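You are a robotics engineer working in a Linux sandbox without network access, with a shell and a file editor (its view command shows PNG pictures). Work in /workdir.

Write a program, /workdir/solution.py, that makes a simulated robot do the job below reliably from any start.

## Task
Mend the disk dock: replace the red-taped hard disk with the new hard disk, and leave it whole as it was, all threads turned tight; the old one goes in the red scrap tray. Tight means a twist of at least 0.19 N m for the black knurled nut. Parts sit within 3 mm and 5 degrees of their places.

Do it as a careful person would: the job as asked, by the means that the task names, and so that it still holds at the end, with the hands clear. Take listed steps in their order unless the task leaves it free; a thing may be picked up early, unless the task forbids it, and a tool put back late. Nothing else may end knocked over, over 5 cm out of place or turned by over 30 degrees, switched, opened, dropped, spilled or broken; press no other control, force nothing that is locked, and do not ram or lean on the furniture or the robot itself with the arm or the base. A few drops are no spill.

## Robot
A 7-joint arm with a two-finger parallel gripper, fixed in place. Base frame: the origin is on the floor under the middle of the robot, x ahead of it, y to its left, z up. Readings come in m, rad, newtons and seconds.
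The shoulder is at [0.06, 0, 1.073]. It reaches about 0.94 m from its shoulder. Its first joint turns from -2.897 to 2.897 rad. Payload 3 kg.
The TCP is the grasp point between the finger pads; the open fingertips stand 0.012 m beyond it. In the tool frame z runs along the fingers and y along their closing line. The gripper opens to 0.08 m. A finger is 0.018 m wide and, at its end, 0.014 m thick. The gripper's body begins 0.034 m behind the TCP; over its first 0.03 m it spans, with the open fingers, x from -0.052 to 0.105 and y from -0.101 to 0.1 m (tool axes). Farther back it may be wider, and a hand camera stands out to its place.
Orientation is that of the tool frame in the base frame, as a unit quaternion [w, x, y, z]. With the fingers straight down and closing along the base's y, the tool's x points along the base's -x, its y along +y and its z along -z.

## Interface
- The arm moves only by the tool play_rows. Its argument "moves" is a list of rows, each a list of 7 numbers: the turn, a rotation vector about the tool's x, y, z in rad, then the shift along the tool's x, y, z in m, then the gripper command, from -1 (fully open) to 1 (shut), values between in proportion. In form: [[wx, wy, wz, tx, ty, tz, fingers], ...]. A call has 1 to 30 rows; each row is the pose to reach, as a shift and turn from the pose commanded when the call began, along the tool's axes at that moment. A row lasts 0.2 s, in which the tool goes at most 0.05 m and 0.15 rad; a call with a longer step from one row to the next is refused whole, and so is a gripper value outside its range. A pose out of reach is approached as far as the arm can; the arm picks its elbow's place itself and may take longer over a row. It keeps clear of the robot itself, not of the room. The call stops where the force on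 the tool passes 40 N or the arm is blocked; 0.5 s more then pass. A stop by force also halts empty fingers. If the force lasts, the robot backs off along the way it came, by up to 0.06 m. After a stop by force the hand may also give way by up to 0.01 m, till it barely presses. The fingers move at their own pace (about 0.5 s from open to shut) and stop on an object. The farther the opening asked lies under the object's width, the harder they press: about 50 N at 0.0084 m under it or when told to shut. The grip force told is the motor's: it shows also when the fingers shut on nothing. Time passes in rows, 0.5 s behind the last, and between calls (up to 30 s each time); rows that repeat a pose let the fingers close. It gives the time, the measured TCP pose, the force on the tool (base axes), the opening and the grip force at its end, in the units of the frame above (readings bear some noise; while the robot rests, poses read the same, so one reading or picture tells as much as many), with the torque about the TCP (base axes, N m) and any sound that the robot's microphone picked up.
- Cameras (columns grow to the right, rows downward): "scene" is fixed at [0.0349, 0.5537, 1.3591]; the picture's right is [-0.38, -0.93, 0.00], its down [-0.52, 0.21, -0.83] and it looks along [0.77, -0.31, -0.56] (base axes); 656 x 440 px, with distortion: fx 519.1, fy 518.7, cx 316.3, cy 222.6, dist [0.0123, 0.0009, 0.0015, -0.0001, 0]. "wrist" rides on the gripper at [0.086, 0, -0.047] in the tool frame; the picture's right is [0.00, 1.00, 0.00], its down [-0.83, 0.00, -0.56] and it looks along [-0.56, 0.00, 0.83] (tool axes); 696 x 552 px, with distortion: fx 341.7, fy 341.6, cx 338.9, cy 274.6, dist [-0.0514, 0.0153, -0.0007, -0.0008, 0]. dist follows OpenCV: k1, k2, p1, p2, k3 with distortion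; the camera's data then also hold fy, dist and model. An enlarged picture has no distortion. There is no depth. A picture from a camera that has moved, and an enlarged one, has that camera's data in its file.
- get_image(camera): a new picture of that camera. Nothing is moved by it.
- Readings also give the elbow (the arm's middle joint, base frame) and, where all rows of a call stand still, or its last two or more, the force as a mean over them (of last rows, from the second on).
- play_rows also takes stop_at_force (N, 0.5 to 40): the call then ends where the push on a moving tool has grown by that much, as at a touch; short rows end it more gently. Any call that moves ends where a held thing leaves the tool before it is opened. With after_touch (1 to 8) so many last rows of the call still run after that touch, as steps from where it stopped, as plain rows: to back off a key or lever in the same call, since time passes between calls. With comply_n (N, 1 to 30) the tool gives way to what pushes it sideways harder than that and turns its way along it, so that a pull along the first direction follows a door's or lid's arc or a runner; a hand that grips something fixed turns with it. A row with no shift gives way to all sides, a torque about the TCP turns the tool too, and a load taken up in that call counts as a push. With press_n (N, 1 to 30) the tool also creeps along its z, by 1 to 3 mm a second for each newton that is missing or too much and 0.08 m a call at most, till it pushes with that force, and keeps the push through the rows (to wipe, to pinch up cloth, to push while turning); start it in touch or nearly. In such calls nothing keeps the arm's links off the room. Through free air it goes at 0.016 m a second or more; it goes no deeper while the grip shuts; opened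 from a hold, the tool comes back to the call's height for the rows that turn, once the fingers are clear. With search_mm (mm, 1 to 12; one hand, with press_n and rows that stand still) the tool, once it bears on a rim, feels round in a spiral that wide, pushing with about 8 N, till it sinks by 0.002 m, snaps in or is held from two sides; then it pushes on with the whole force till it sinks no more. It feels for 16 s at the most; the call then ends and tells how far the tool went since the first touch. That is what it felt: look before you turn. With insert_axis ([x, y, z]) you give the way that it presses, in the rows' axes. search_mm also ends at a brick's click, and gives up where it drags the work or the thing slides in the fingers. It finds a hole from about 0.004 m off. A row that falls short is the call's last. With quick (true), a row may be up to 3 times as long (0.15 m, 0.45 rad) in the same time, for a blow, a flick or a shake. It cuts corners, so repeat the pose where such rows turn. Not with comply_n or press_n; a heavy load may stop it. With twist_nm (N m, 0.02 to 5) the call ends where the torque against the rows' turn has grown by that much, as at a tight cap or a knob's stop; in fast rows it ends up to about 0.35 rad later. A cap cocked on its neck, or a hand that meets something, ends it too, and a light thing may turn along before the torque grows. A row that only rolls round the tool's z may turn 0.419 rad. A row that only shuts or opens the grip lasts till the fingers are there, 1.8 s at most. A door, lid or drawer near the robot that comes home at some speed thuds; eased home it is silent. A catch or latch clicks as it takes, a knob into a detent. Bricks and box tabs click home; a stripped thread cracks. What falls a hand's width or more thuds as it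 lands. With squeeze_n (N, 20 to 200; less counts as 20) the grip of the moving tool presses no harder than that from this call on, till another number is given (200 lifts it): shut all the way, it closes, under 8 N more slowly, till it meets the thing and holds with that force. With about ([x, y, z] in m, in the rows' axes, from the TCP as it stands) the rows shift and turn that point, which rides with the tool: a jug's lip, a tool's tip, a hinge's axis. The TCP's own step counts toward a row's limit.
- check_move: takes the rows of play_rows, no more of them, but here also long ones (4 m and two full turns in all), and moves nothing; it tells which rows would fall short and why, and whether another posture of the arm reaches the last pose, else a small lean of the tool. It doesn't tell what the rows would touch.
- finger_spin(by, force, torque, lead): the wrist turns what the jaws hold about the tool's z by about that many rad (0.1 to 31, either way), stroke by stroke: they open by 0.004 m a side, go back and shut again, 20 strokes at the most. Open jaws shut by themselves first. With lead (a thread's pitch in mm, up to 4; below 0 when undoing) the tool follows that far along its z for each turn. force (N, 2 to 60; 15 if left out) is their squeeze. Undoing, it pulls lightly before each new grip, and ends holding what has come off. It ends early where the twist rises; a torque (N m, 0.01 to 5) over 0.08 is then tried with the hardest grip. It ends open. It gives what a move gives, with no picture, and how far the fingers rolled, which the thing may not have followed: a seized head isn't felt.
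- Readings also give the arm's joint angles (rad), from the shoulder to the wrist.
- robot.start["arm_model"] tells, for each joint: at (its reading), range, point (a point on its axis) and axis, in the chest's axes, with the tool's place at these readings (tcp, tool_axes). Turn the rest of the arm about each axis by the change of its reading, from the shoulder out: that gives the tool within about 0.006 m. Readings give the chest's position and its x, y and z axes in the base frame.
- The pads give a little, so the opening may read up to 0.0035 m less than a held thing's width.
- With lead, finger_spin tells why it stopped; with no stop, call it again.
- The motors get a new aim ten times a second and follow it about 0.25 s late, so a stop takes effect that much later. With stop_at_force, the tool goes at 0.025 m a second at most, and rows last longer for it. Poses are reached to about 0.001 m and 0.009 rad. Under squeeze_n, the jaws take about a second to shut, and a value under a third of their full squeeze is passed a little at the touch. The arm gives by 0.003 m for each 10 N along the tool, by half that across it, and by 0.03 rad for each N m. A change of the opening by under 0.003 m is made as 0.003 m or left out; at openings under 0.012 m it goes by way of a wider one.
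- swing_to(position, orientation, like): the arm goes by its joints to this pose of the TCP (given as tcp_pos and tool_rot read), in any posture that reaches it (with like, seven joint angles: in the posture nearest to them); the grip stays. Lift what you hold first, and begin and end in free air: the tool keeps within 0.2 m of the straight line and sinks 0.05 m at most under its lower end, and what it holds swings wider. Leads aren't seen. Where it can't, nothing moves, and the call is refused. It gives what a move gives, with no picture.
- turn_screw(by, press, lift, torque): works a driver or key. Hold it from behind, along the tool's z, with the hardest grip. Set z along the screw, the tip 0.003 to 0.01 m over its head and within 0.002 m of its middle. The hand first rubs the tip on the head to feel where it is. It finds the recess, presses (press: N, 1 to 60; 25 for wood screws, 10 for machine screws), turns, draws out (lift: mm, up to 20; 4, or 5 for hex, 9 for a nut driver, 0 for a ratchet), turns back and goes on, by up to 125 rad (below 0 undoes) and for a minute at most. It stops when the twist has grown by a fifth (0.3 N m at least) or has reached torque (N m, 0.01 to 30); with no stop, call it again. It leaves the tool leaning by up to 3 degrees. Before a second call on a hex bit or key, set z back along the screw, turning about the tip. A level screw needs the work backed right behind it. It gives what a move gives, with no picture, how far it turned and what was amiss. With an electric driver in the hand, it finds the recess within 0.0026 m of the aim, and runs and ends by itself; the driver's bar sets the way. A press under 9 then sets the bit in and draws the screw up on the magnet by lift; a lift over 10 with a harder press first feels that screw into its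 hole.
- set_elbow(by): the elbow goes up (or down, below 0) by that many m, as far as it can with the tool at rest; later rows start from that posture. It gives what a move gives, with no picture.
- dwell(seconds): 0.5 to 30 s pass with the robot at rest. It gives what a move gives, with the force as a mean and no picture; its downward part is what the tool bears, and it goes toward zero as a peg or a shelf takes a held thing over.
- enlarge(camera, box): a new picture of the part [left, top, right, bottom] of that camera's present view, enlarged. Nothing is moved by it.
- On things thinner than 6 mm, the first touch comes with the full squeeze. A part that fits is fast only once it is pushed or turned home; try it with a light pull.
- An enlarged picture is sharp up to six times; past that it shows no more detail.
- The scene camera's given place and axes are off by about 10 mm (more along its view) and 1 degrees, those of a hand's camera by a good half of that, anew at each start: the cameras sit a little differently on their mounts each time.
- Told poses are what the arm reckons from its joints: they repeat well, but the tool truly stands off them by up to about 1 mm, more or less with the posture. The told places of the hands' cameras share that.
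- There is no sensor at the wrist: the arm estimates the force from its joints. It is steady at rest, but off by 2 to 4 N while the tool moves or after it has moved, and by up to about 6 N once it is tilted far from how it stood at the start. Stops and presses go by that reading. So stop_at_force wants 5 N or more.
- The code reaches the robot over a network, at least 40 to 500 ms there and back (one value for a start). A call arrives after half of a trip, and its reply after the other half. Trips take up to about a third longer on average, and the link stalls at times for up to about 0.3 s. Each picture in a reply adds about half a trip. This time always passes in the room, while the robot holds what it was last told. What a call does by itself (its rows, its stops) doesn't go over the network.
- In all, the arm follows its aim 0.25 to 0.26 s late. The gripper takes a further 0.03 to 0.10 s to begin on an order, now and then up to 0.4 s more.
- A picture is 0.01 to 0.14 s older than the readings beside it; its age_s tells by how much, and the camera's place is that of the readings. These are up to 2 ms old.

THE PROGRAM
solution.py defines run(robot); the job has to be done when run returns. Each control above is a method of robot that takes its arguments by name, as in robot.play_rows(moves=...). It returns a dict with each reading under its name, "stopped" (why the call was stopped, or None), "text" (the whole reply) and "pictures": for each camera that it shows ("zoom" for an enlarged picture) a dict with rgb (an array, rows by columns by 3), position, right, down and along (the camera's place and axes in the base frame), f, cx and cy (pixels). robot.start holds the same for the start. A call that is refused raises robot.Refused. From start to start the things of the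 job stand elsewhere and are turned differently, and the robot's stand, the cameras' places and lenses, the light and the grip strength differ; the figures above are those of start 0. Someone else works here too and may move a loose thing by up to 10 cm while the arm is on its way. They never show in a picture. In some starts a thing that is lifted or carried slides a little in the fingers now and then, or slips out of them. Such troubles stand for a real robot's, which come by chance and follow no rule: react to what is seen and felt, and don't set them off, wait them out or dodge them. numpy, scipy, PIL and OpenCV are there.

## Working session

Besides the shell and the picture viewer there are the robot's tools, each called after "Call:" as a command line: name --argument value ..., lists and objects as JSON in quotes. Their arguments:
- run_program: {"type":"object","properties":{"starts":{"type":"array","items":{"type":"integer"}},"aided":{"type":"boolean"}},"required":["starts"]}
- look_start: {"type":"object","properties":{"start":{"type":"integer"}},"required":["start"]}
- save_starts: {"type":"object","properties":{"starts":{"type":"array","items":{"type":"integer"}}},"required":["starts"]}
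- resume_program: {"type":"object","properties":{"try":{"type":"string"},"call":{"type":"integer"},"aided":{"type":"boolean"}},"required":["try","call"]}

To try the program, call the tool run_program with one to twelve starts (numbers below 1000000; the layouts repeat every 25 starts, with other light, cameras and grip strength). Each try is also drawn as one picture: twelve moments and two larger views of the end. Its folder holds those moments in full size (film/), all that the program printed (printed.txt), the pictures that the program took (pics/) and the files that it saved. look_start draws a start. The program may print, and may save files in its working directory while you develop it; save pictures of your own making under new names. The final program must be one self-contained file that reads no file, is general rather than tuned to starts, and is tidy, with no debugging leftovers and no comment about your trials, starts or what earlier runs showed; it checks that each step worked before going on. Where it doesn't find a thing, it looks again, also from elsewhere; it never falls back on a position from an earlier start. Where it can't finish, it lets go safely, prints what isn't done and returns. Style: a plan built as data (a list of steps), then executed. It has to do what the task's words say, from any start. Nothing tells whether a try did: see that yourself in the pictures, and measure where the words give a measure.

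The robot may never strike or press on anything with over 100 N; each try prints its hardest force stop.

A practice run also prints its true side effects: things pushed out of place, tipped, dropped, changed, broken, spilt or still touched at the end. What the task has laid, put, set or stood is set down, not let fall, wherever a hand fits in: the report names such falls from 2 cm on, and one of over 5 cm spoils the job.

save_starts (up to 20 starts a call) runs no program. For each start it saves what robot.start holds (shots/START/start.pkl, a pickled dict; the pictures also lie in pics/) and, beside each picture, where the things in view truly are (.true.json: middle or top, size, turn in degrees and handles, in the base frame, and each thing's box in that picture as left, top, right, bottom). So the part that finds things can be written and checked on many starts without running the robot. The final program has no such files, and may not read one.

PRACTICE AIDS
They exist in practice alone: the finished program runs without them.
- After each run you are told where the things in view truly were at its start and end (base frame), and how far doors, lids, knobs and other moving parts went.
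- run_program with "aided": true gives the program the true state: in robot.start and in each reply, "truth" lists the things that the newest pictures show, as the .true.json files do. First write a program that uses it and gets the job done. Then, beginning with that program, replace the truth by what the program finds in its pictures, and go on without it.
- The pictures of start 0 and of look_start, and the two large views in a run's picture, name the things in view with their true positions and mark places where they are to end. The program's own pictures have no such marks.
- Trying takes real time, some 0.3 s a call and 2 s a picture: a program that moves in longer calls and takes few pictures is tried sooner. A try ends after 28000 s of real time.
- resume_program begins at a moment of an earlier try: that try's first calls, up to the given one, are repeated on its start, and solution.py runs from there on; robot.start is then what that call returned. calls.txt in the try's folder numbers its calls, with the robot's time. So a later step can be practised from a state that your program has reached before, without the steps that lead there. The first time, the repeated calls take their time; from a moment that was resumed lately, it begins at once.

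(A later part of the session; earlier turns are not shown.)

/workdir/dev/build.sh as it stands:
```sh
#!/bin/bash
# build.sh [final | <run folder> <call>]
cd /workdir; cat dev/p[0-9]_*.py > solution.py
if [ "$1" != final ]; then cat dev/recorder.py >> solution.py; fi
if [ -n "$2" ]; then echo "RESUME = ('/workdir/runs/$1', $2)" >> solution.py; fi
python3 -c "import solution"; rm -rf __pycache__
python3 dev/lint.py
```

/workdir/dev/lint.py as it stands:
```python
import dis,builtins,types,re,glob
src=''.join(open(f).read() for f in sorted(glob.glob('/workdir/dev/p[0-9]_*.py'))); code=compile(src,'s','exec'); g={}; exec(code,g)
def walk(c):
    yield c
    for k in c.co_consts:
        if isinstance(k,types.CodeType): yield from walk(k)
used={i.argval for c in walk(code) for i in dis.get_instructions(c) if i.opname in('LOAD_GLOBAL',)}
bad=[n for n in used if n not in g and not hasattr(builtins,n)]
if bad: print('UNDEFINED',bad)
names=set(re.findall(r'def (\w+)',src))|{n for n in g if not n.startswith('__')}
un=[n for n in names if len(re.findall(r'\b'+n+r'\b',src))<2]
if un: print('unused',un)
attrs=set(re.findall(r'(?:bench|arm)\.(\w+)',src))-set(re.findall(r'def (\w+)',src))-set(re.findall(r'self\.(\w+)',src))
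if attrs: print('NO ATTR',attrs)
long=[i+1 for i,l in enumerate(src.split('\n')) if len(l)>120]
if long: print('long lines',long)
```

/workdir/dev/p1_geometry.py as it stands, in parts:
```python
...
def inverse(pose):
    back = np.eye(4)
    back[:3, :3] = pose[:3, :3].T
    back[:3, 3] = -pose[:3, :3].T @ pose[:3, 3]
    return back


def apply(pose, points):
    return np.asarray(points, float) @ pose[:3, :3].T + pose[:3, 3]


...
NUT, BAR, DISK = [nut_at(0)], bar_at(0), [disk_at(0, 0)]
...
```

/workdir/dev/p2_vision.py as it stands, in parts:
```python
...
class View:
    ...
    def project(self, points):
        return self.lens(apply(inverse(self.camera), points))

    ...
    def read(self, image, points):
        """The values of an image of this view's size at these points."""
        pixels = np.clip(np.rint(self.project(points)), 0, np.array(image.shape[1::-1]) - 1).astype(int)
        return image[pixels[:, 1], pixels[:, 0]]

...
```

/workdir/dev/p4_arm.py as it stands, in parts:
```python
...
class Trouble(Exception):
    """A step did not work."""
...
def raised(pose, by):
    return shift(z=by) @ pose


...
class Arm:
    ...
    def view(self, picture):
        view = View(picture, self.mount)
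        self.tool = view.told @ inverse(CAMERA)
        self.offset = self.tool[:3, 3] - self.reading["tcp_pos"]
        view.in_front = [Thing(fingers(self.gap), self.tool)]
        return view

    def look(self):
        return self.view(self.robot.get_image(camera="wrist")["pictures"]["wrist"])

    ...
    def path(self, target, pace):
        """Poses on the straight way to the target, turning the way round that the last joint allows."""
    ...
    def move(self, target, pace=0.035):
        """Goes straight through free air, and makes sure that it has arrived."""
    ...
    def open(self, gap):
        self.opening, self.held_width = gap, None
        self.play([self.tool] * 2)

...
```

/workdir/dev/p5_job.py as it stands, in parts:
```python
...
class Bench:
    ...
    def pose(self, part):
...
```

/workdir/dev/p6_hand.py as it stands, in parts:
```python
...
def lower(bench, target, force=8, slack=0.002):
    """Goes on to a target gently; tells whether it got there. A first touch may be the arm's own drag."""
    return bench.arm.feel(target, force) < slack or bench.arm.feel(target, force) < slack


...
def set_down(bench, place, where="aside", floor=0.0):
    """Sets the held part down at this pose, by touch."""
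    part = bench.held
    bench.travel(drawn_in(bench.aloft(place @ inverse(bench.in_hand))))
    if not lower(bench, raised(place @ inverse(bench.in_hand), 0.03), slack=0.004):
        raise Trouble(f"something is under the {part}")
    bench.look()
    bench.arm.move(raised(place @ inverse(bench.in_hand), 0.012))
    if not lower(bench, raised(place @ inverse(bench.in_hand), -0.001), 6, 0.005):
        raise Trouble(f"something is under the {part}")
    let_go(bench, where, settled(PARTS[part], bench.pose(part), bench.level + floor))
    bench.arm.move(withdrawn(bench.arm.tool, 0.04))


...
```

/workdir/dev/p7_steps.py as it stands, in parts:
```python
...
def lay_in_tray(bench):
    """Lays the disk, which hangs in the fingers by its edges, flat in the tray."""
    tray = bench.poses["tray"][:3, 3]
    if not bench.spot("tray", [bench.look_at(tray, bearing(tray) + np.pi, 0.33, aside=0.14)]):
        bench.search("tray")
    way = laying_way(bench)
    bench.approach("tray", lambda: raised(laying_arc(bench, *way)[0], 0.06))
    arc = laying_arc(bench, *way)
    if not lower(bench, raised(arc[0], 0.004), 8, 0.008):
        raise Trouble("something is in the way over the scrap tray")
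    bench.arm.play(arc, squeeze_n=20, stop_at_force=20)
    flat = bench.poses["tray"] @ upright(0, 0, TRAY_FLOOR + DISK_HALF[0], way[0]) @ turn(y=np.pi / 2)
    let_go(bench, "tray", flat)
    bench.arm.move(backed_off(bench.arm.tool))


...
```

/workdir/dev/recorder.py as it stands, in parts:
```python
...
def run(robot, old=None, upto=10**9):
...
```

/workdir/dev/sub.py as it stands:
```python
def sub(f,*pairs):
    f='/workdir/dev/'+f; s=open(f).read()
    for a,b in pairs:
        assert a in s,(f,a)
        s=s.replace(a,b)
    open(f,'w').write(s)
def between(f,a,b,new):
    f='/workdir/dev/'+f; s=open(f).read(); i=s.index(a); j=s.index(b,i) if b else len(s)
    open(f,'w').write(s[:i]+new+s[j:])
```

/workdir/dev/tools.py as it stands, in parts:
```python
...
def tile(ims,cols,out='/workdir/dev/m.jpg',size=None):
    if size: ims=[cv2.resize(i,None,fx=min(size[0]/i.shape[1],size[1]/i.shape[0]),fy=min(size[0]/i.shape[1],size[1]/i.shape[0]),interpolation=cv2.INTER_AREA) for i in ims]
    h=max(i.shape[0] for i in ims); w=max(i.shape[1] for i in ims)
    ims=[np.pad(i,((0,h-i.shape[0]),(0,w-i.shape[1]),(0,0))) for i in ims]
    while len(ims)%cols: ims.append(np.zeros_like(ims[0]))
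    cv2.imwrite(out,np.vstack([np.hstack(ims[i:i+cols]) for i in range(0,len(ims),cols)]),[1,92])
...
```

```bash
cd /workdir; grep -n '##' runs/021_start10/log.txt; grep -v '^[0-9]* get_image' runs/021_start10/log.txt | sed 's/play_r {moves: /p/; s/stop_at_force/sf/' | cut -c1-200 | grep -B12 -A6 '## Trying'
```

```text
76:## Trying to unscrew the nut and set it aside: something is under the nut.
174:## Trying to lift off the bar and set it aside: it slipped out of the fingers.
204:## Trying to lift off the bar and set it aside: the bar is no longer where it was.
621:## Done: the dock is mended and the old disk is in the scrap tray.
40 finger {by: -31, lead: -1.0, force: 25, torque: 1.0} t 223.1 [0.2806, 0.6419, 0.8922] F [0.8, -0.6, -0.9] g 0.0244 q7 -3.335 STOP it has come off its thread and is still held  -6.283
      TRUE black knurled nut [0.28, 0.642, 0.886] 19.0 1
41 p3, squeeze_n: 200} t 224.4 [0.2806, 0.6419, 0.8921] F [0.6, -0.6, -1.0] g 0.0242 q7 -3.335   
42 p2} t 225.8 [0.2803, 0.6415, 0.9202] F [-1.0, -0.3, -0.8] g 0.0242 q7 -3.351   
43 p21} t 230.8 [0.1209, 0.7007, 0.92] F [0.5, -0.3, -0.3] g 0.0242 q7 -0.559   
44 p11} t 233.8 [0.0404, 0.7313, 0.9182] F [0.4, -1.5, -0.4] g 0.0242 q7 0.841   
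45 p25, sf: 8} t 240.0 [0.0411, 0.7321, 0.7846] F [1.4, 0.7, 0.0] g 0.0242 q7 0.869   
      TRUE black knurled nut [0.041, 0.731, 0.779] 142.0 1
   hold nut 1 0.84 0.84 [-0.1 -0.   6.1] [-0.002  0.    -1.   ]
47 p2} t 241.5 [0.0415, 0.7309, 0.7661] F [0.3, 0.5, 0.2] g 0.023 q7 0.862   
48 p3, sf: 6} t 242.7 [0.0411, 0.7314, 0.766] F [0.2, 0.2, -0.5] g 0.023 q7 0.86 STOP 2:   
49 p3, sf: 6} t 243.9 [0.0411, 0.7313, 0.7659] F [0.8, -0.9, 0.8] g 0.023 q7 0.86 STOP 2:   
## Trying to unscrew the nut and set it aside: something is under the nut.
50 p6} t 246.0 [0.0405, 0.7307, 0.9197] F [0.3, -0.4, 0.7] g 0.023 q7 0.841   
51 p21} t 250.9 [0.3464, 0.6787, 1.057] F [2.4, 0.2, -1.8] g 0.023 q7 -1.96   
52 p2} t 252.0 [0.3605, 0.6765, 1.063] F [1.3, 0.6, -0.5] g 0.023 q7 -2.107   
      TRUE black knurled nut [0.364, 0.678, 1.047] -53.0 12
   hold nut 3 0.18 0.87 [-0.3 -0.1 17.8] [-0.003 -0.    -1.   ]
54 p16} t 256.4 [0.3728, 0.5225, 1.0642] F [0.0, 1.4, 0.0] g 0.023 q7 -0.634   
--
104 p2} t 351.1 [0.2812, 0.6421, 0.8981] F [0.0, 0.2, -0.4] g 0.044 q7 -1.152   
   spot dock True [0.97] [0.2817 0.6427 0.7396] y-24.0 t0.0
106 p2} t 352.6 [0.2812, 0.6421, 0.8982] F [0.1, 0.2, -0.4] g 0.044 q7 -1.152   
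   spot dock True [0.97] [0.2817 0.6427 0.7396] y-24.0 t0.0
108 p2} t 354.1 [0.2804, 0.642, 0.8976] F [0.9, 0.6, -0.7] g 0.044 q7 -1.157   
   spot dock True [0.9] [0.2817 0.6429 0.7396] y-24.0 t0.0
110 p6, sf: 8} t 356.4 [0.2795, 0.6419, 0.8677] F [1.3, 0.5, 0.6] g 0.044 q7 -1.134   
111 p3, squeeze_n: 200} t 358.0 [0.2798, 0.6418, 0.868] F [1.1, 0.4, 0.7] g 0.0279 q7 -1.134   
112 p6, sf: 12} t 359.9 [0.2796, 0.6419, 0.8943] F [-0.1, 0.1, -1.5] g 0.0279 q7 -1.15   
113 p2} t 361.3 [0.2797, 0.6415, 0.9189] F [1.8, 0.2, -1.3] g 0.0279 q7 -1.164   
114 p13} t 364.6 [0.5519, 0.5717, 0.9184] F [0.1, -0.5, -0.1] g 0.0279 q7 -0.049   
115 p26, sf: 8} t 368.6 [0.5502, 0.5721, 0.8329] F [1.8, 1.6, -0.1] g 0.0 q7 -0.033 STOP 17: the held thing left the tool; the commanded pose is now the measured one HEARD thud 
## Trying to lift off the bar and set it aside: it slipped out of the fingers.
116 p2} t 369.9 [0.5503, 0.5722, 0.833] F [1.2, 2.1, -0.2] g 0.006 q7 -0.033   
117 p4} t 371.5 [0.5503, 0.5727, 0.9167] F [0.8, -0.1, -0.7] g 0.006 q7 -0.049   
118 p2} t 373.0 [0.5502, 0.5727, 0.9166] F [0.8, -0.2, -0.7] g 0.0799 q7 -0.049   
119 p21} t 377.9 [0.3609, 0.6749, 1.0637] F [0.4, 0.0, -0.2] g 0.0799 q7 -2.061   
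      TRUE blue hold-down bar [0.551, 0.571, 0.746] -120.0 0
121 p16} t 382.2 [0.3728, 0.523, 1.0641] F [0.3, 0.4, 0.0] g 0.0799 q7 -0.599   
--
   spot holder True [0.83] [0.3883 0.4341 0.7396] y164.4 t0.0
   spot nut True [0.88] [0.0412 0.7318 0.7486] y-129.6 t0.0
125 p13} t 392.1 [0.5154, 0.5763, 0.916] F [-0.2, 0.3, 0.4] g 0.0799 q7 1.143   
127 p13} t 395.7 [0.5476, 0.532, 0.9158] F [0.9, 0.6, 0.2] g 0.0799 q7 -0.424   
129 p13} t 399.4 [0.5886, 0.567, 0.9161] F [0.5, -0.5, 0.7] g 0.0799 q7 -2.004   
   FOUND bar astray [0.33, 0.34, 0.91] [0.5525 0.5713 0.7456] y-119.9 t0.0 [0. 0. 1.]
131 p2} t 401.2 [0.5888, 0.5668, 0.9163] F [0.5, -0.7, 0.8] g 0.0439 q7 -2.002   
132 p16} t 405.2 [0.552, 0.5709, 0.9167] F [0.7, -0.6, -1.0] g 0.0439 q7 -0.023   
   spot bar True [1.0] [0.5523 0.5710 0.7456] y-119.9 t0.0
134 p5} t 407.3 [0.5499, 0.5697, 0.7831] F [-0.1, 0.3, 0.1] g 0.0439 q7 0.007   
      TRUE blue hold-down bar [0.58, 0.626, 0.746] -119.0 0
   spot bar False [0.0, 0.0] 
## Trying to lift off the bar and set it aside: the bar is no longer where it was.
136 p2} t 408.8 [0.5501, 0.5695, 0.7833] F [-0.1, 0.3, 0.2] g 0.0499 q7 0.007   
137 p5} t 410.5 [0.5505, 0.5701, 0.9165] F [0.4, 0.2, 0.5] g 0.0499 q7 -0.019   
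138 p2} t 411.9 [0.5505, 0.57, 0.9163] F [0.5, 0.2, 0.5] g 0.0799 q7 -0.019   
139 p21} t 416.8 [0.3606, 0.6758, 1.0637] F [0.4, 1.0, 0.0] g 0.0799 q7 -2.026   
141 p16} t 421.1 [0.3724, 0.523, 1.064] F [-0.4, 0.9, -0.1] g 0.0799 q7 -0.565   
143 p13} t 424.8 [0.1301, 0.6313, 1.0632] F [0.0, 0.7, -0.3] g 0.0799 q7 1.073   
```

```bash
cd /workdir
cat > /tmp/e.py <<'E'
import sys; sys.path.insert(0,'/workdir/dev')
from sub import *
sub('p6_hand.py',('''    if not lower(bench, raised(place @ inverse(bench.in_hand), 0.03), slack=0.004):
        raise Trouble(f"something is under the {part}")
    bench.look()
    bench.arm.move(raised(place @ inverse(bench.in_hand), 0.012))
    if not lower(bench, raised(place @ inverse(bench.in_hand), -0.001), 6, 0.005):
        raise Trouble(f"something is under the {part}")
''','''    lower(bench, raised(place @ inverse(bench.in_hand), 0.03), slack=0.004)
    bench.look()
    if not lower(bench, raised(place @ inverse(bench.in_hand), -0.001), 6, 0.005):
        bench.look()
        if bench.pose(part)[2, 3] > place[2, 3] + 0.004:
            raise Trouble(f"something is under the {part}")
'''))
E
python3 /tmp/e.py; dev/build.sh
```

```text
(no output)
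```

Call:
run_program --starts '[8,12,14,16,18,20,21,1,22,23,24,2]' --aided true

```text
start 8: the program ran to its end; ended at 746 s after 249 calls; force stops 0; side effects: none; picture: runs/022_start8/film.png
truly, at the start (base frame, m): disk dock middle [0.209, 0.671, 0.807], turned 34.0 degrees; blue hold-down bar middle [0.209, 0.671, 0.861], turned 34.0 degrees; hard disk middle [0.154, 0.635, 0.804], turned 34.0 degrees; hard disk middle [0.439, 0.699, 0.796], turned -36.0 degrees; hard disk middle [0.232, 0.687, 0.804], turned 34.0 degrees; hard disk middle [0.263, 0.708, 0.804], turned 34.0 degrees; black knurled nut middle [0.209, 0.671, 0.876], turned 34.0 degrees; red-taped hard disk middle [0.185, 0.656, 0.804], turned 34.0 degrees; red scrap tray top [-0.013, 0.676, 0.744], turned 0.0 degrees
truly, at the end (base frame, m): disk dock middle [0.209, 0.671, 0.807], turned 34.0 degrees; blue hold-down bar middle [0.209, 0.672, 0.861], turned 34.0 degrees; hard disk middle [0.154, 0.635, 0.804], turned 34.0 degrees; hard disk middle [0.185, 0.656, 0.804], turned 34.0 degrees; hard disk middle [0.232, 0.687, 0.804], turned 34.0 degrees; hard disk middle [0.263, 0.708, 0.804], turned 34.0 degrees; black knurled nut middle [0.209, 0.671, 0.876], turned -46.0 degrees; red-taped hard disk middle [-0.014, 0.676, 0.751], turned -7.0 degrees; red scrap tray top [-0.013, 0.676, 0.744], turned 0.0 degrees; red scrap tray middle [-0.013, 0.676, 0.755], turned 0.0 degrees; white keycap middle [-0.23, 0.616, 0.746], turned 0.0 degrees
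Done: the dock is mended and the old disk is in the scrap tray.

start 12: the program ran to its end; ended at 777 s after 255 calls; force stops 0; side effects: none; picture: runs/022_start12/film.png
truly, at the start (base frame, m): disk dock middle [0.197, 0.747, 0.807], turned 32.0 degrees; blue hold-down bar middle [0.197, 0.747, 0.861], turned 32.0 degrees; hard disk middle [0.142, 0.711, 0.804], turned 32.0 degrees; hard disk middle [0.432, 0.795, 0.796], turned -31.0 degrees; hard disk middle [0.221, 0.762, 0.804], turned 32.0 degrees; hard disk middle [0.253, 0.782, 0.804], turned 32.0 degrees; black knurled nut middle [0.197, 0.747, 0.876], turned 32.0 degrees; red-taped hard disk middle [0.174, 0.732, 0.804], turned 32.0 degrees; red scrap tray top [-0.013, 0.726, 0.744], turned 0.0 degrees
truly, at the end (base frame, m): disk dock middle [0.197, 0.747, 0.807], turned 32.0 degrees; blue hold-down bar middle [0.197, 0.747, 0.861], turned 32.0 degrees; hard disk middle [0.142, 0.712, 0.804], turned 32.0 degrees; hard disk middle [0.174, 0.732, 0.804], turned 32.0 degrees; hard disk middle [0.221, 0.762, 0.804], turned 32.0 degrees; hard disk middle [0.253, 0.782, 0.804], turned 32.0 degrees; black knurled nut middle [0.197, 0.747, 0.876], turned 5.0 degrees; red-taped hard disk middle [-0.016, 0.726, 0.751], turned -179.0 degrees; red scrap tray top [-0.013, 0.726, 0.744], turned 0.0 degrees; red scrap tray middle [-0.013, 0.726, 0.755], turned 0.0 degrees; orange keycap middle [-0.23, 0.721, 0.746], turned 0.0 degrees; white keycap middle [-0.23, 0.666, 0.746], turned 0.0 degrees; leaflet middle [0.241, 1.008, 0.873], turned -11.0 degrees; black volume knob middle [-0.25, 0.816, 0.748], turned 0.0 degrees
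Done: the dock is mended and the old disk is in the scrap tray.

start 14: the program ran to its end; ended at 738 s after 256 calls; force stops 0; side effects: none; picture: runs/022_start14/film.png
truly, at the start (base frame, m): disk dock middle [0.216, 0.736, 0.807], turned -58.0 degrees; blue hold-down bar middle [0.216, 0.736, 0.861], turned -58.0 degrees; hard disk middle [0.18, 0.792, 0.804], turned -58.0 degrees; hard disk middle [0.374, 0.751, 0.796], turned 16.0 degrees; hard disk middle [0.231, 0.712, 0.804], turned -58.0 degrees; hard disk middle [0.251, 0.68, 0.804], turned -58.0 degrees; black knurled nut middle [0.216, 0.736, 0.876], turned -58.0 degrees; red-taped hard disk middle [0.201, 0.759, 0.804], turned -58.0 degrees; red scrap tray top [-0.013, 0.726, 0.744], turned 0.0 degrees
truly, at the end (base frame, m): disk dock middle [0.216, 0.736, 0.807], turned -58.0 degrees; blue hold-down bar middle [0.216, 0.735, 0.861], turned -58.0 degrees; hard disk middle [0.18, 0.792, 0.804], turned -58.0 degrees; hard disk middle [0.201, 0.76, 0.804], turned -58.0 degrees; hard disk middle [0.231, 0.712, 0.804], turned -58.0 degrees; hard disk middle [0.251, 0.68, 0.804], turned -58.0 degrees; black knurled nut middle [0.216, 0.736, 0.876], turned 114.0 degrees; red-taped hard disk middle [-0.01, 0.728, 0.751], turned 46.0 degrees; red scrap tray top [-0.013, 0.726, 0.744], turned 0.0 degrees; red scrap tray middle [-0.013, 0.726, 0.755], turned 0.0 degrees; disk holder middle [0.374, 0.751, 0.756], turned 16.0 degrees; leaflet middle [0.232, 1.048, 0.873], turned 16.0 degrees
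Done: the dock is mended and the old disk is in the scrap tray.

start 16: the program ran to its end; ended at 838 s after 253 calls; force stops 0; side effects: none; picture: runs/022_start16/film.png
truly, at the start (base frame, m): disk dock middle [0.556, 0.364, 0.807], turned -67.0 degrees; blue hold-down bar middle [0.556, 0.364, 0.861], turned -67.0 degrees; hard disk middle [0.53, 0.424, 0.804], turned -67.0 degrees; hard disk middle [0.592, 0.181, 0.796], turned -101.0 degrees; hard disk middle [0.567, 0.338, 0.804], turned -67.0 degrees; hard disk middle [0.582, 0.303, 0.804], turned -67.0 degrees; black knurled nut middle [0.556, 0.364, 0.876], turned -67.0 degrees; red-taped hard disk middle [0.545, 0.389, 0.804], turned -67.0 degrees; red scrap tray top [0.576, 0.563, 0.744], turned -90.0 degrees; disk holder middle [0.592, 0.181, 0.756], turned -101.0 degrees
truly, at the end (base frame, m): disk dock middle [0.556, 0.364, 0.807], turned -67.0 degrees; blue hold-down bar middle [0.556, 0.364, 0.861], turned -67.0 degrees; hard disk middle [0.53, 0.424, 0.804], turned -67.0 degrees; hard disk middle [0.545, 0.389, 0.804], turned -66.0 degrees; hard disk middle [0.567, 0.338, 0.804], turned -67.0 degrees; hard disk middle [0.582, 0.303, 0.804], turned -67.0 degrees; black knurled nut middle [0.556, 0.364, 0.876], turned -49.0 degrees; red-taped hard disk middle [0.58, 0.562, 0.751], turned -51.0 degrees; red scrap tray top [0.576, 0.567, 0.744], turned -91.0 degrees; red scrap tray middle [0.576, 0.567, 0.755], turned -91.0 degrees; disk holder middle [0.592, 0.181, 0.756], turned -101.0 degrees; leaflet middle [0.814, 0.425, 0.873], turned -97.0 degrees
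Done: the dock is mended and the old disk is in the scrap tray.

start 18: the program ran to its end; ended at 718 s after 248 calls; force stops 0; side effects: none; picture: runs/022_start18/film.png
truly, at the start (base frame, m): disk dock middle [0.439, 0.605, 0.807], turned -16.0 degrees; blue hold-down bar middle [0.439, 0.605, 0.861], turned -16.0 degrees; hard disk middle [0.376, 0.623, 0.804], turned -16.0 degrees; hard disk middle [0.417, 0.393, 0.796], turned -37.0 degrees; hard disk middle [0.466, 0.597, 0.804], turned -16.0 degrees; hard disk middle [0.503, 0.587, 0.804], turned -16.0 degrees; black knurled nut middle [0.439, 0.605, 0.876], turned -16.0 degrees; red-taped hard disk middle [0.412, 0.612, 0.804], turned -16.0 degrees; red scrap tray top [0.221, 0.735, 0.744], turned -45.0 degrees; red scrap tray middle [0.221, 0.735, 0.755], turned -45.0 degrees; disk holder middle [0.417, 0.393, 0.756], turned -37.0 degrees
truly, at the end (base frame, m): disk dock middle [0.439, 0.605, 0.807], turned -16.0 degrees; blue hold-down bar middle [0.44, 0.605, 0.861], turned -15.0 degrees; hard disk middle [0.376, 0.622, 0.804], turned -16.0 degrees; hard disk middle [0.412, 0.612, 0.804], turned -16.0 degrees; hard disk middle [0.466, 0.597, 0.804], turned -16.0 degrees; hard disk middle [0.503, 0.587, 0.804], turned -16.0 degrees; black knurled nut middle [0.439, 0.605, 0.876], turned 153.0 degrees; red-taped hard disk middle [0.225, 0.734, 0.751], turned 13.0 degrees; red scrap tray top [0.221, 0.733, 0.744], turned -44.0 degrees; red scrap tray middle [0.221, 0.733, 0.755], turned -44.0 degrees; disk holder middle [0.417, 0.393, 0.756], turned -37.0 degrees; leaflet middle [0.597, 0.795, 0.873], turned -42.0 degrees
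Done: the dock is mended and the old disk is in the scrap tray.

start 20: the program ran to its end; ended at 729 s after 250 calls; force stops 0; side effects: none; picture: runs/022_start20/film.png
truly, at the start (base frame, m): disk dock middle [0.201, 0.676, 0.807], turned 15.0 degrees; blue hold-down bar middle [0.201, 0.676, 0.861], turned 15.0 degrees; hard disk middle [0.137, 0.659, 0.804], turned 15.0 degrees; hard disk middle [0.434, 0.715, 0.796], turned -14.0 degrees; hard disk middle [0.228, 0.683, 0.804], turned 15.0 degrees; hard disk middle [0.265, 0.693, 0.804], turned 15.0 degrees; black knurled nut middle [0.201, 0.676, 0.876], turned 15.0 degrees; red-taped hard disk middle [0.174, 0.669, 0.804], turned 15.0 degrees; red scrap tray top [-0.013, 0.726, 0.744], turned 0.0 degrees
truly, at the end (base frame, m): disk dock middle [0.201, 0.676, 0.807], turned 15.0 degrees; blue hold-down bar middle [0.201, 0.677, 0.861], turned 15.0 degrees; hard disk middle [0.137, 0.659, 0.804], turned 15.0 degrees; hard disk middle [0.174, 0.669, 0.804], turned 15.0 degrees; hard disk middle [0.228, 0.684, 0.804], turned 15.0 degrees; hard disk middle [0.265, 0.693, 0.804], turned 15.0 degrees; black knurled nut middle [0.201, 0.676, 0.876], turned 156.0 degrees; red-taped hard disk middle [-0.013, 0.726, 0.751], turned 2.0 degrees; red scrap tray top [-0.013, 0.726, 0.744], turned 0.0 degrees; red scrap tray middle [-0.013, 0.726, 0.755], turned 0.0 degrees; white keycap middle [-0.23, 0.666, 0.746], turned 0.0 degrees; orange keycap middle [-0.23, 0.721, 0.746], turned 0.0 degrees
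Trying to put the bar back on its pins: the bar is no longer where it was.
Done: the dock is mended and the old disk is in the scrap tray.

start 21: the program ran to its end; ended at 779 s after 272 calls; force stops 0; side effects: none; picture: runs/022_start21/film.png
truly, at the start (base frame, m): disk dock middle [0.257, 0.636, 0.807], turned 16.0 degrees; blue hold-down bar middle [0.257, 0.636, 0.861], turned 16.0 degrees; hard disk middle [0.193, 0.618, 0.804], turned 16.0 degrees; hard disk middle [0.474, 0.703, 0.796], turned 16.0 degrees; hard disk middle [0.283, 0.644, 0.804], turned 16.0 degrees; hard disk middle [0.32, 0.654, 0.804], turned 16.0 degrees; black knurled nut middle [0.257, 0.636, 0.876], turned 16.0 degrees; red-taped hard disk middle [0.23, 0.628, 0.804], turned 16.0 degrees; red scrap tray top [0.037, 0.626, 0.744], turned 0.0 degrees; white keycap middle [-0.18, 0.566, 0.746], turned 0.0 degrees; red keycap middle [-0.23, 0.566, 0.746], turned 0.0 degrees; orange keycap middle [-0.18, 0.621, 0.746], turned 0.0 degrees; green keycap middle [-0.23, 0.621, 0.746], turned 0.0 degrees; blue keycap middle [-0.28, 0.566, 0.746], turned 0.0 degrees; yellow keycap middle [-0.28, 0.621, 0.746], turned 0.0 degrees; black volume knob middle [-0.2, 0.716, 0.748], turned 0.0 degrees
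truly, at the end (base frame, m): disk dock middle [0.257, 0.636, 0.807], turned 16.0 degrees; blue hold-down bar middle [0.256, 0.636, 0.861], turned 16.0 degrees; hard disk middle [0.193, 0.618, 0.804], turned 16.0 degrees; hard disk middle [0.23, 0.628, 0.804], turned 16.0 degrees; hard disk middle [0.283, 0.644, 0.804], turned 16.0 degrees; hard disk middle [0.32, 0.654, 0.804], turned 16.0 degrees; black knurled nut middle [0.257, 0.636, 0.876], turned 157.0 degrees; red-taped hard disk middle [0.037, 0.626, 0.751], turned 18.0 degrees; red scrap tray top [0.037, 0.626, 0.744], turned 0.0 degrees; red scrap tray middle [0.037, 0.626, 0.755], turned 0.0 degrees; leaflet middle [0.179, 0.911, 0.873], turned 12.0 degrees; orange keycap middle [-0.18, 0.621, 0.746], turned 0.0 degrees; white keycap middle [-0.18, 0.566, 0.746], turned 0.0 degrees
Trying to unscrew the nut and set it aside: it slipped out of the fingers.
Done: the dock is mended and the old disk is in the scrap tray.

start 1: the program ran to its end; ended at 745 s after 258 calls; force stops 0; side effects: none; picture: runs/022_start1/film.png
truly, at the start (base frame, m): disk dock middle [0.238, 0.713, 0.807], turned 36.0 degrees; blue hold-down bar middle [0.238, 0.713, 0.861], turned 36.0 degrees; hard disk middle [0.184, 0.675, 0.804], turned 36.0 degrees; hard disk middle [0.429, 0.719, 0.796], turned 9.0 degrees; hard disk middle [0.26, 0.73, 0.804], turned 36.0 degrees; hard disk middle [0.291, 0.752, 0.804], turned 36.0 degrees; black knurled nut middle [0.238, 0.713, 0.876], turned 36.0 degrees; red-taped hard disk middle [0.215, 0.697, 0.804], turned 36.0 degrees; red scrap tray top [-0.013, 0.626, 0.744], turned 0.0 degrees; red scrap tray middle [-0.013, 0.626, 0.755], turned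 0.0 degrees
truly, at the end (base frame, m): disk dock middle [0.237, 0.713, 0.807], turned 36.0 degrees; blue hold-down bar middle [0.238, 0.714, 0.861], turned 36.0 degrees; hard disk middle [0.184, 0.675, 0.804], turned 36.0 degrees; hard disk middle [0.215, 0.697, 0.804], turned 36.0 degrees; hard disk middle [0.26, 0.73, 0.804], turned 36.0 degrees; hard disk middle [0.291, 0.752, 0.804], turned 36.0 degrees; black knurled nut middle [0.237, 0.713, 0.876], turned 48.0 degrees; red-taped hard disk middle [-0.01, 0.63, 0.751], turned -117.0 degrees; red scrap tray top [-0.013, 0.626, 0.744], turned 0.0 degrees; red scrap tray middle [-0.013, 0.626, 0.755], turned 0.0 degrees; leaflet middle [0.126, 0.966, 0.873], turned 11.0 degrees
Done: the dock is mended and the old disk is in the scrap tray.

start 22: the program ran to its end; ended at 722 s after 251 calls; force stops 0; side effects: none; picture: runs/022_start22/film.png
truly, at the start (base frame, m): disk dock middle [0.632, 0.398, 0.807], turned -4.0 degrees; blue hold-down bar middle [0.632, 0.398, 0.861], turned -4.0 degrees; hard disk middle [0.567, 0.403, 0.804], turned -4.0 degrees; hard disk middle [0.722, 0.181, 0.796], turned -67.0 degrees; hard disk middle [0.66, 0.396, 0.804], turned -4.0 degrees; hard disk middle [0.698, 0.393, 0.804], turned -4.0 degrees; black knurled nut middle [0.632, 0.398, 0.876], turned -4.0 degrees; red-taped hard disk middle [0.605, 0.4, 0.804], turned -4.0 degrees; red scrap tray top [0.433, 0.523, 0.744], turned -45.0 degrees
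truly, at the end (base frame, m): disk dock middle [0.633, 0.398, 0.807], turned -4.0 degrees; blue hold-down bar middle [0.633, 0.398, 0.861], turned -4.0 degrees; hard disk middle [0.567, 0.403, 0.804], turned -4.0 degrees; hard disk middle [0.605, 0.4, 0.804], turned -4.0 degrees; hard disk middle [0.66, 0.396, 0.804], turned -4.0 degrees; hard disk middle [0.698, 0.393, 0.804], turned -4.0 degrees; black knurled nut middle [0.633, 0.398, 0.876], turned -83.0 degrees; red-taped hard disk middle [0.437, 0.524, 0.751], turned -162.0 degrees; red scrap tray top [0.434, 0.522, 0.744], turned -45.0 degrees; red scrap tray middle [0.434, 0.522, 0.755], turned -45.0 degrees; leaflet middle [0.84, 0.561, 0.873], turned -49.0 degrees; orange keycap middle [0.276, 0.672, 0.746], turned -45.0 degrees; white keycap middle [0.238, 0.634, 0.746], turned -45.0 degrees
Done: the dock is mended and the old disk is in the scrap tray.

start 23: the program ran to its end; ended at 653 s after 239 calls; force stops 0; side effects: none; picture: runs/022_start23/film.png
truly, at the start (base frame, m): disk dock middle [0.446, 0.654, 0.807], turned -17.0 degrees; blue hold-down bar middle [0.446, 0.654, 0.861], turned -17.0 degrees; hard disk middle [0.383, 0.673, 0.804], turned -17.0 degrees; hard disk middle [0.522, 0.466, 0.796], turned -30.0 degrees; hard disk middle [0.473, 0.646, 0.804], turned -17.0 degrees; hard disk middle [0.509, 0.635, 0.804], turned -17.0 degrees; black knurled nut middle [0.446, 0.654, 0.876], turned -17.0 degrees; red-taped hard disk middle [0.419, 0.662, 0.804], turned -17.0 degrees; red scrap tray top [0.296, 0.533, 0.744], turned 61.0 degrees; disk holder middle [0.522, 0.466, 0.756], turned -30.0 degrees; red scrap tray middle [0.296, 0.533, 0.755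], turned 61.0 degrees
truly, at the end (base frame, m): disk dock middle [0.446, 0.654, 0.807], turned -17.0 degrees; blue hold-down bar middle [0.322, 0.624, 0.766], turned -54.0 degrees; hard disk middle [0.383, 0.673, 0.804], turned -17.0 degrees; hard disk middle [0.419, 0.662, 0.804], turned -17.0 degrees; hard disk middle [0.473, 0.646, 0.804], turned -17.0 degrees; hard disk middle [0.509, 0.635, 0.804], turned -17.0 degrees; black knurled nut middle [0.097, 0.694, 0.749], turned 34.0 degrees; red-taped hard disk middle [0.294, 0.533, 0.751], turned 56.0 degrees; red scrap tray top [0.295, 0.532, 0.744], turned 61.0 degrees; red scrap tray middle [0.295, 0.532, 0.755], turned 61.0 degrees; leaflet middle [0.565, 0.897, 0.873], turned -50.0 degrees; orange keycap middle [0.064, 0.885, 0.746], turned -45.0 degrees; disk holder middle [0.522, 0.466, 0.756], turned -30.0 degrees; white keycap middle [0.025, 0.846, 0.746], turned -45.0 degrees
Trying to put the bar back on its pins: it slipped out of the fingers.
Trying to put the bar back on its pins: the bar lies where the hand cannot take it.
Trying to put the bar back on its pins: the bar lies where the hand cannot take it.
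Trying to put the bar back on its pins: the bar lies where the hand cannot take it.
Trying to put the bar back on its pins: the bar lies where the hand cannot take it.
Not done: put the bar back on its pins; screw the nut on tight; take the hand away and look the work over.

start 24: the program ran to its end; ended at 781 s after 274 calls; force stops 0; side effects: none; picture: runs/022_start24/film.png
truly, at the start (base frame, m): disk dock middle [0.211, 0.68, 0.807], turned 18.0 degrees; blue hold-down bar middle [0.211, 0.68, 0.861], turned 18.0 degrees; hard disk middle [0.148, 0.66, 0.804], turned 18.0 degrees; hard disk middle [0.417, 0.683, 0.796], turned 5.0 degrees; hard disk middle [0.238, 0.689, 0.804], turned 18.0 degrees; hard disk middle [0.274, 0.701, 0.804], turned 18.0 degrees; black knurled nut middle [0.211, 0.68, 0.876], turned 18.0 degrees; red-taped hard disk middle [0.185, 0.672, 0.804], turned 18.0 degrees; red scrap tray top [-0.013, 0.726, 0.744], turned 0.0 degrees
truly, at the end (base frame, m): disk dock middle [0.211, 0.68, 0.807], turned 18.0 degrees; blue hold-down bar middle [0.211, 0.681, 0.861], turned 18.0 degrees; hard disk middle [0.148, 0.66, 0.804], turned 18.0 degrees; hard disk middle [0.185, 0.672, 0.804], turned 18.0 degrees; hard disk middle [0.238, 0.689, 0.804], turned 18.0 degrees; hard disk middle [0.274, 0.701, 0.804], turned 18.0 degrees; black knurled nut middle [0.211, 0.68, 0.876], turned 2.0 degrees; red-taped hard disk middle [-0.012, 0.729, 0.751], turned 41.0 degrees; red scrap tray top [-0.017, 0.725, 0.744], turned -2.0 degrees; red scrap tray middle [-0.017, 0.725, 0.755], turned -2.0 degrees; leaflet middle [0.135, 1.01, 0.873], turned 4.0 degrees; white keycap middle [-0.23, 0.666, 0.746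], turned 0.0 degrees; orange keycap middle [-0.23, 0.721, 0.746], turned 0.0 degrees
Trying to lay the red-taped disk in the scrap tray: it slipped out of the fingers.
Done: the dock is mended and the old disk is in the scrap tray.

start 2: the program ran to its end; ended at 783 s after 258 calls; force stops 0; side effects: none; picture: runs/022_start2/film.png
truly, at the start (base frame, m): disk dock middle [0.277, 0.682, 0.807], turned 18.0 degrees; blue hold-down bar middle [0.277, 0.682, 0.861], turned 18.0 degrees; hard disk middle [0.214, 0.662, 0.804], turned 18.0 degrees; hard disk middle [0.488, 0.658, 0.796], turned 17.0 degrees; hard disk middle [0.304, 0.691, 0.804], turned 18.0 degrees; hard disk middle [0.34, 0.703, 0.804], turned 18.0 degrees; black knurled nut middle [0.277, 0.682, 0.876], turned 18.0 degrees; red-taped hard disk middle [0.25, 0.674, 0.804], turned 18.0 degrees; red scrap tray top [0.037, 0.676, 0.744], turned 0.0 degrees
truly, at the end (base frame, m): disk dock middle [0.277, 0.682, 0.807], turned 18.0 degrees; blue hold-down bar middle [0.277, 0.682, 0.861], turned 18.0 degrees; hard disk middle [0.214, 0.662, 0.804], turned 18.0 degrees; hard disk middle [0.25, 0.674, 0.804], turned 18.0 degrees; hard disk middle [0.304, 0.691, 0.804], turned 18.0 degrees; hard disk middle [0.34, 0.702, 0.804], turned 18.0 degrees; black knurled nut middle [0.277, 0.682, 0.876], turned 3.0 degrees; red-taped hard disk middle [0.036, 0.679, 0.751], turned 96.0 degrees; red scrap tray top [0.037, 0.676, 0.744], turned 0.0 degrees; red scrap tray middle [0.037, 0.676, 0.755], turned 0.0 degrees; leaflet middle [0.201, 1.022, 0.873], turned -11.0 degrees; orange keycap middle [-0.18, 0.671, 0.746], turned 0.0 degrees; white keycap middle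 [-0.18, 0.616, 0.746], turned 0.0 degrees
Done: the dock is mended and the old disk is in the scrap tray.
```

```bash
cd /workdir
grep -v '^[0-9]* get_image' runs/022_start23/log.txt | sed 's/play_r {moves: /p/; s/stop_at_force/sf/' | cut -c1-200 | grep -B8 -A28 '## Trying to put the bar back on its pins: it sl'; ls runs/022_start23/pics | tail -22 | tr '\n' ' '
```

```text
   spot bar True [0.92] [0.2073 0.7240 0.7461] y-110.0 t0.0
192 p2} t 553.0 [0.2058, 0.7235, 0.784] F [-1.2, 0.5, -0.2] g 0.0437 q7 0.295   
   spot bar True [1.0] [0.2075 0.7243 0.7461] y-110.1 t0.0
194 p7, sf: 8} t 555.8 [0.2068, 0.7234, 0.7542] F [-0.6, -0.4, 0.9] g 0.0437 q7 0.295   
195 p3, squeeze_n: 200} t 557.4 [0.2069, 0.7235, 0.7543] F [-0.6, -0.4, 2.6] g 0.0278 q7 0.295   
196 p6, sf: 12} t 559.5 [0.2071, 0.7234, 0.7794] F [0.3, 0.3, -1.7] g 0.0278 q7 0.293   
197 p6} t 561.7 [0.207, 0.7227, 0.9197] F [0.5, 0.5, -1.3] g 0.0278 q7 0.274   
198 p13} t 564.5 [0.3706, 0.6387, 0.9189] F [-0.4, -0.3, 0.1] g 0.0 q7 -1.089 STOP 9: the held thing left the tool; the commanded pose is now the measured one  
## Trying to put the bar back on its pins: it slipped out of the fingers.
199 p2} t 565.9 [0.3706, 0.6387, 0.9189] F [-0.5, -0.2, 0.1] g 0.006 q7 -1.089   
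200 p2} t 567.5 [0.3706, 0.6387, 0.9189] F [-0.4, -0.2, 0.1] g 0.0794 q7 -1.089   
201 p10} t 570.4 [0.5192, 0.653, 1.0637] F [0.9, 0.0, 0.8] g 0.0794 q7 -2.185   
      TRUE blue hold-down bar [0.322, 0.624, 0.766] -54.0 161
      TRUE red-taped hard disk [0.294, 0.533, 0.751] 56.0 90
      TRUE red scrap tray [0.295, 0.532, 0.755] 61.0 0
203 p16} t 575.0 [0.52, 0.514, 1.0646] F [-1.4, 1.0, -0.6] g 0.0794 q7 -0.634   
205 p13} t 579.0 [0.2869, 0.6774, 1.0646] F [0.9, -0.1, 0.1] g 0.0794 q7 1.004   
   spot dock True [0.88] [0.4470 0.6538 0.7401] y-16.6 t0.0
   spot tray True [0.51] [0.2958 0.5318 0.7401] y61.6 t0.0
   spot holder True [0.92] [0.5233 0.4662 0.7401] y-29.7 t0.0
   spot nut True [0.96] [0.0972 0.6930 0.7491] y-54.2 t0.0
   spot old disk True [0.85] [0.2948 0.5323 0.7516] y-104.7 t90.0
207 p6} t 584.2 [0.2838, 0.6157, 0.9168] F [-0.6, 0.4, 0.5] g 0.0794 q7 1.127   
209 p13} t 588.2 [0.3284, 0.5856, 0.9167] F [-0.5, 0.8, 0.0] g 0.0794 q7 -0.447   
211 p13} t 592.2 [0.3581, 0.6314, 0.9177] F [-0.3, -0.9, -0.2] g 0.0794 q7 -1.946   
   FOUND bar astray [0.0, 0.21, 0.91] [0.3226 0.6241 0.7654] y-54.0 t17.8 [0.14 0.27 0.95]
## Trying to put the bar back on its pins: the bar lies where the hand cannot take it.
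213 p2} t 595.4 [0.3582, 0.6315, 0.9178] F [-0.1, -1.0, -0.2] g 0.0794 q7 -1.946   
214 p2} t 596.7 [0.3582, 0.6315, 0.9178] F [-0.2, -1.0, -0.1] g 0.0794 q7 -1.946   
215 p8} t 599.1 [0.5187, 0.6535, 1.0636] F [-0.3, 1.3, 0.1] g 0.0794 q7 -2.175   
217 p16} t 603.7 [0.5187, 0.5134, 1.0645] F [-0.2, 1.7, 0.6] g 0.0794 q7 -0.614   
219 p13} t 607.7 [0.288, 0.6771, 1.0646] F [0.3, -0.6, -0.1] g 0.0794 q7 1.021   
   spot dock True [0.88] [0.4470 0.6537 0.7401] y-16.6 t0.0
   spot tray True [0.67] [0.2959 0.5318 0.7401] y61.6 t0.0
   spot holder True [0.93] [0.5233 0.4662 0.7401] y-29.8 t0.0
   spot nut True [0.97] [0.0975 0.6929 0.7491] y-47.9 t0.0
   spot old disk True [0.87] [0.2949 0.5322 0.7516] y-104.4 t90.0
236_wrist.json 236_wrist.png 238_wrist.json 238_wrist.png 243_wrist.json 243_wrist.png 245_wrist.json 245_wrist.png 247_wrist.json 247_wrist.png 252_wrist.json 252_wrist.png 254_wrist.json 254_wrist.png 256_wrist.json 256_wrist.png 262_wrist.json 262_wrist.png 264_wrist.json 264_wrist.png 266_wrist.json 266_wrist.png 
```

View /workdir/runs/022_start23/film.png

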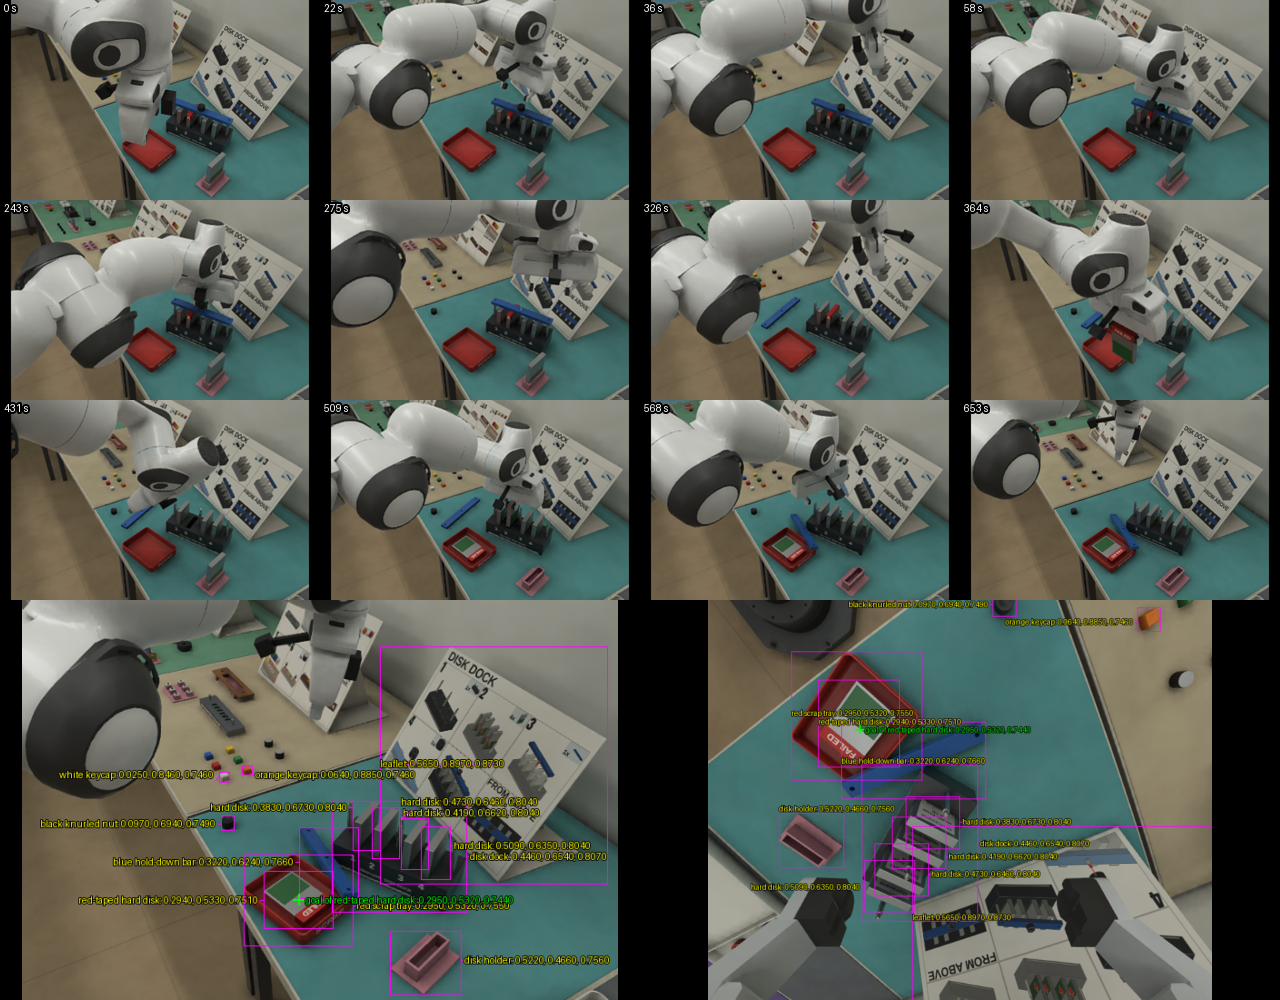

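```bash
cd /workdir; cat > /tmp/a.py <<'E'
exec(open('/workdir/dev/tools.py').read())
rec=run(None,'/workdir/runs/022_start23',193); v0=rec.view; b0=rec.bench.pose('bar')
rec=run(None,'/workdir/runs/022_start23',189); v1=rec.view
rec=run(None,'/workdir/runs/022_start23',213)
b=rec.bench
tile([np.clip(v.rgb[:,:,::-1]*1.5,0,255).astype(np.uint8) for v in [v1]+rec.views],2)
E
python3 /tmp/a.py
```

```text
Traceback (most recent call last):
  File "/tmp/a.py", line 6, in <module>
    tile([np.clip(v.rgb[:,:,::-1]*1.5,0,255).astype(np.uint8) for v in [v1]+rec.views],2)
                  ^^^^^
AttributeError: 'list' object has no attribute 'rgb'
```

View /workdir/dev/m.jpg

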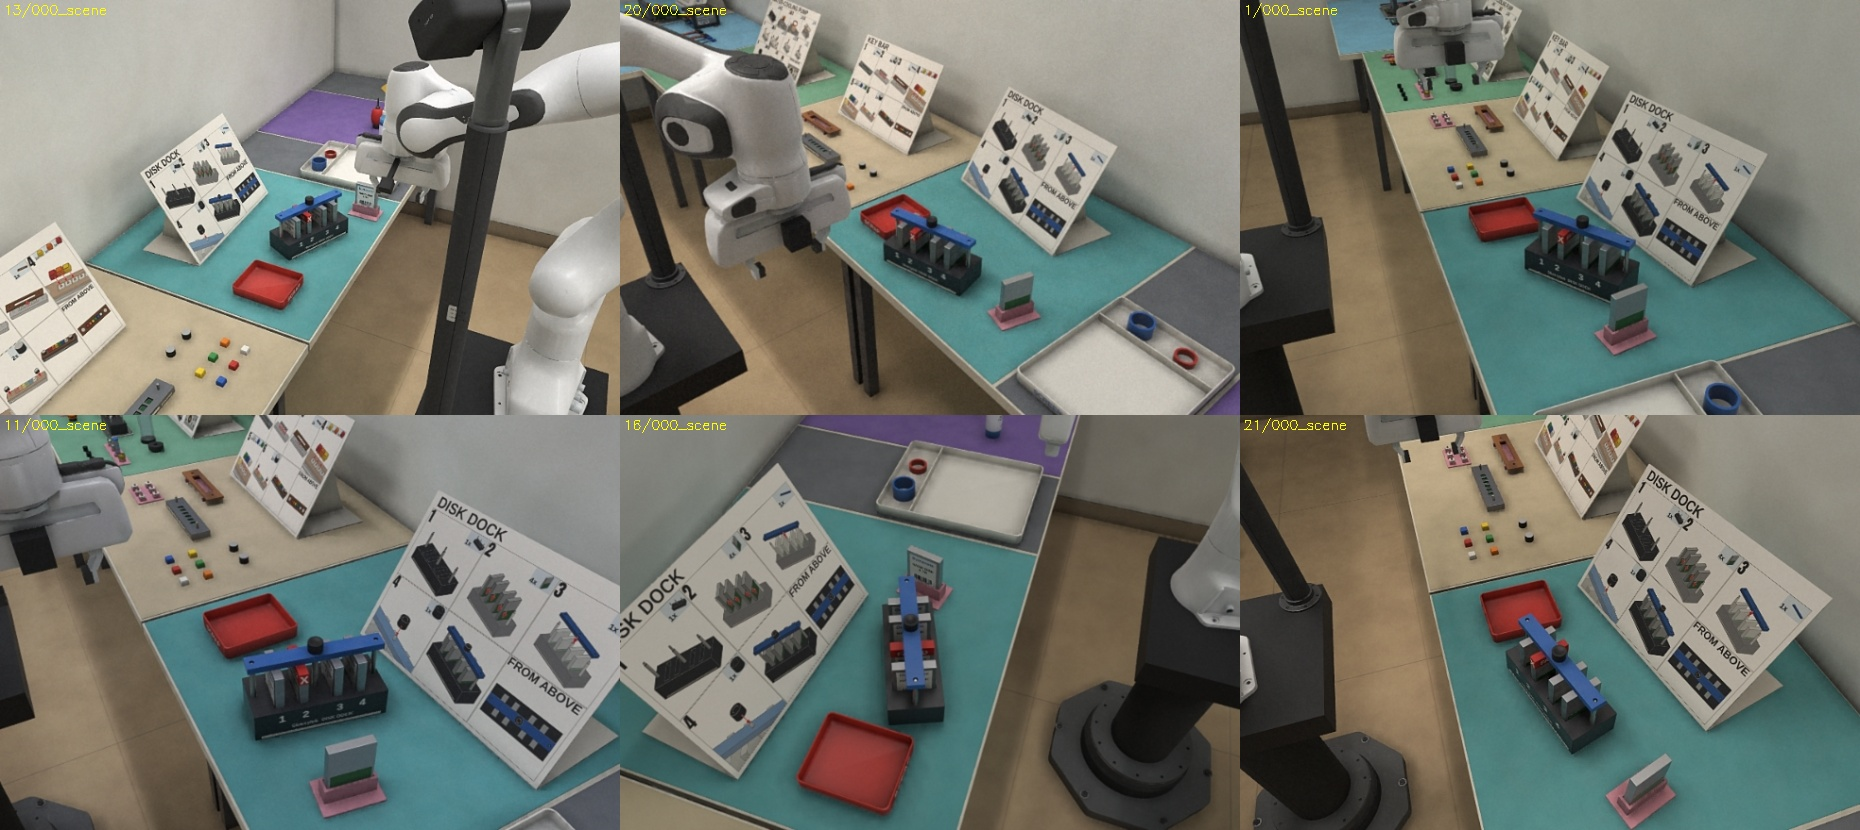

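```bash
cd /workdir; cat > /tmp/a.py <<'E'
exec(open('/workdir/dev/tools.py').read())
rec=run(None,'/workdir/runs/022_start23',190); v1=rec.view[0]; p1=rec.bench.pose('bar')
rec=run(None,'/workdir/runs/022_start23',213); p2=rec.bench.pose('bar')
def crop(v,p):
    px=v.project(apply(p,BAR[0].corners)); a=np.maximum(px.min(0)-15,0).astype(int); b=(px.max(0)+15).astype(int)
    return cv2.resize(np.clip(v.rgb[a[1]:b[1],a[0]:b[0],::-1]*1.8,0,255).astype(np.uint8),None,fx=2,fy=2,interpolation=cv2.INTER_CUBIC)
tile([crop(v1,p1)]+[crop(v,p2) for v in rec.views],4,size=(450,600))
E
python3 /tmp/a.py
```

```text
(no output)
```

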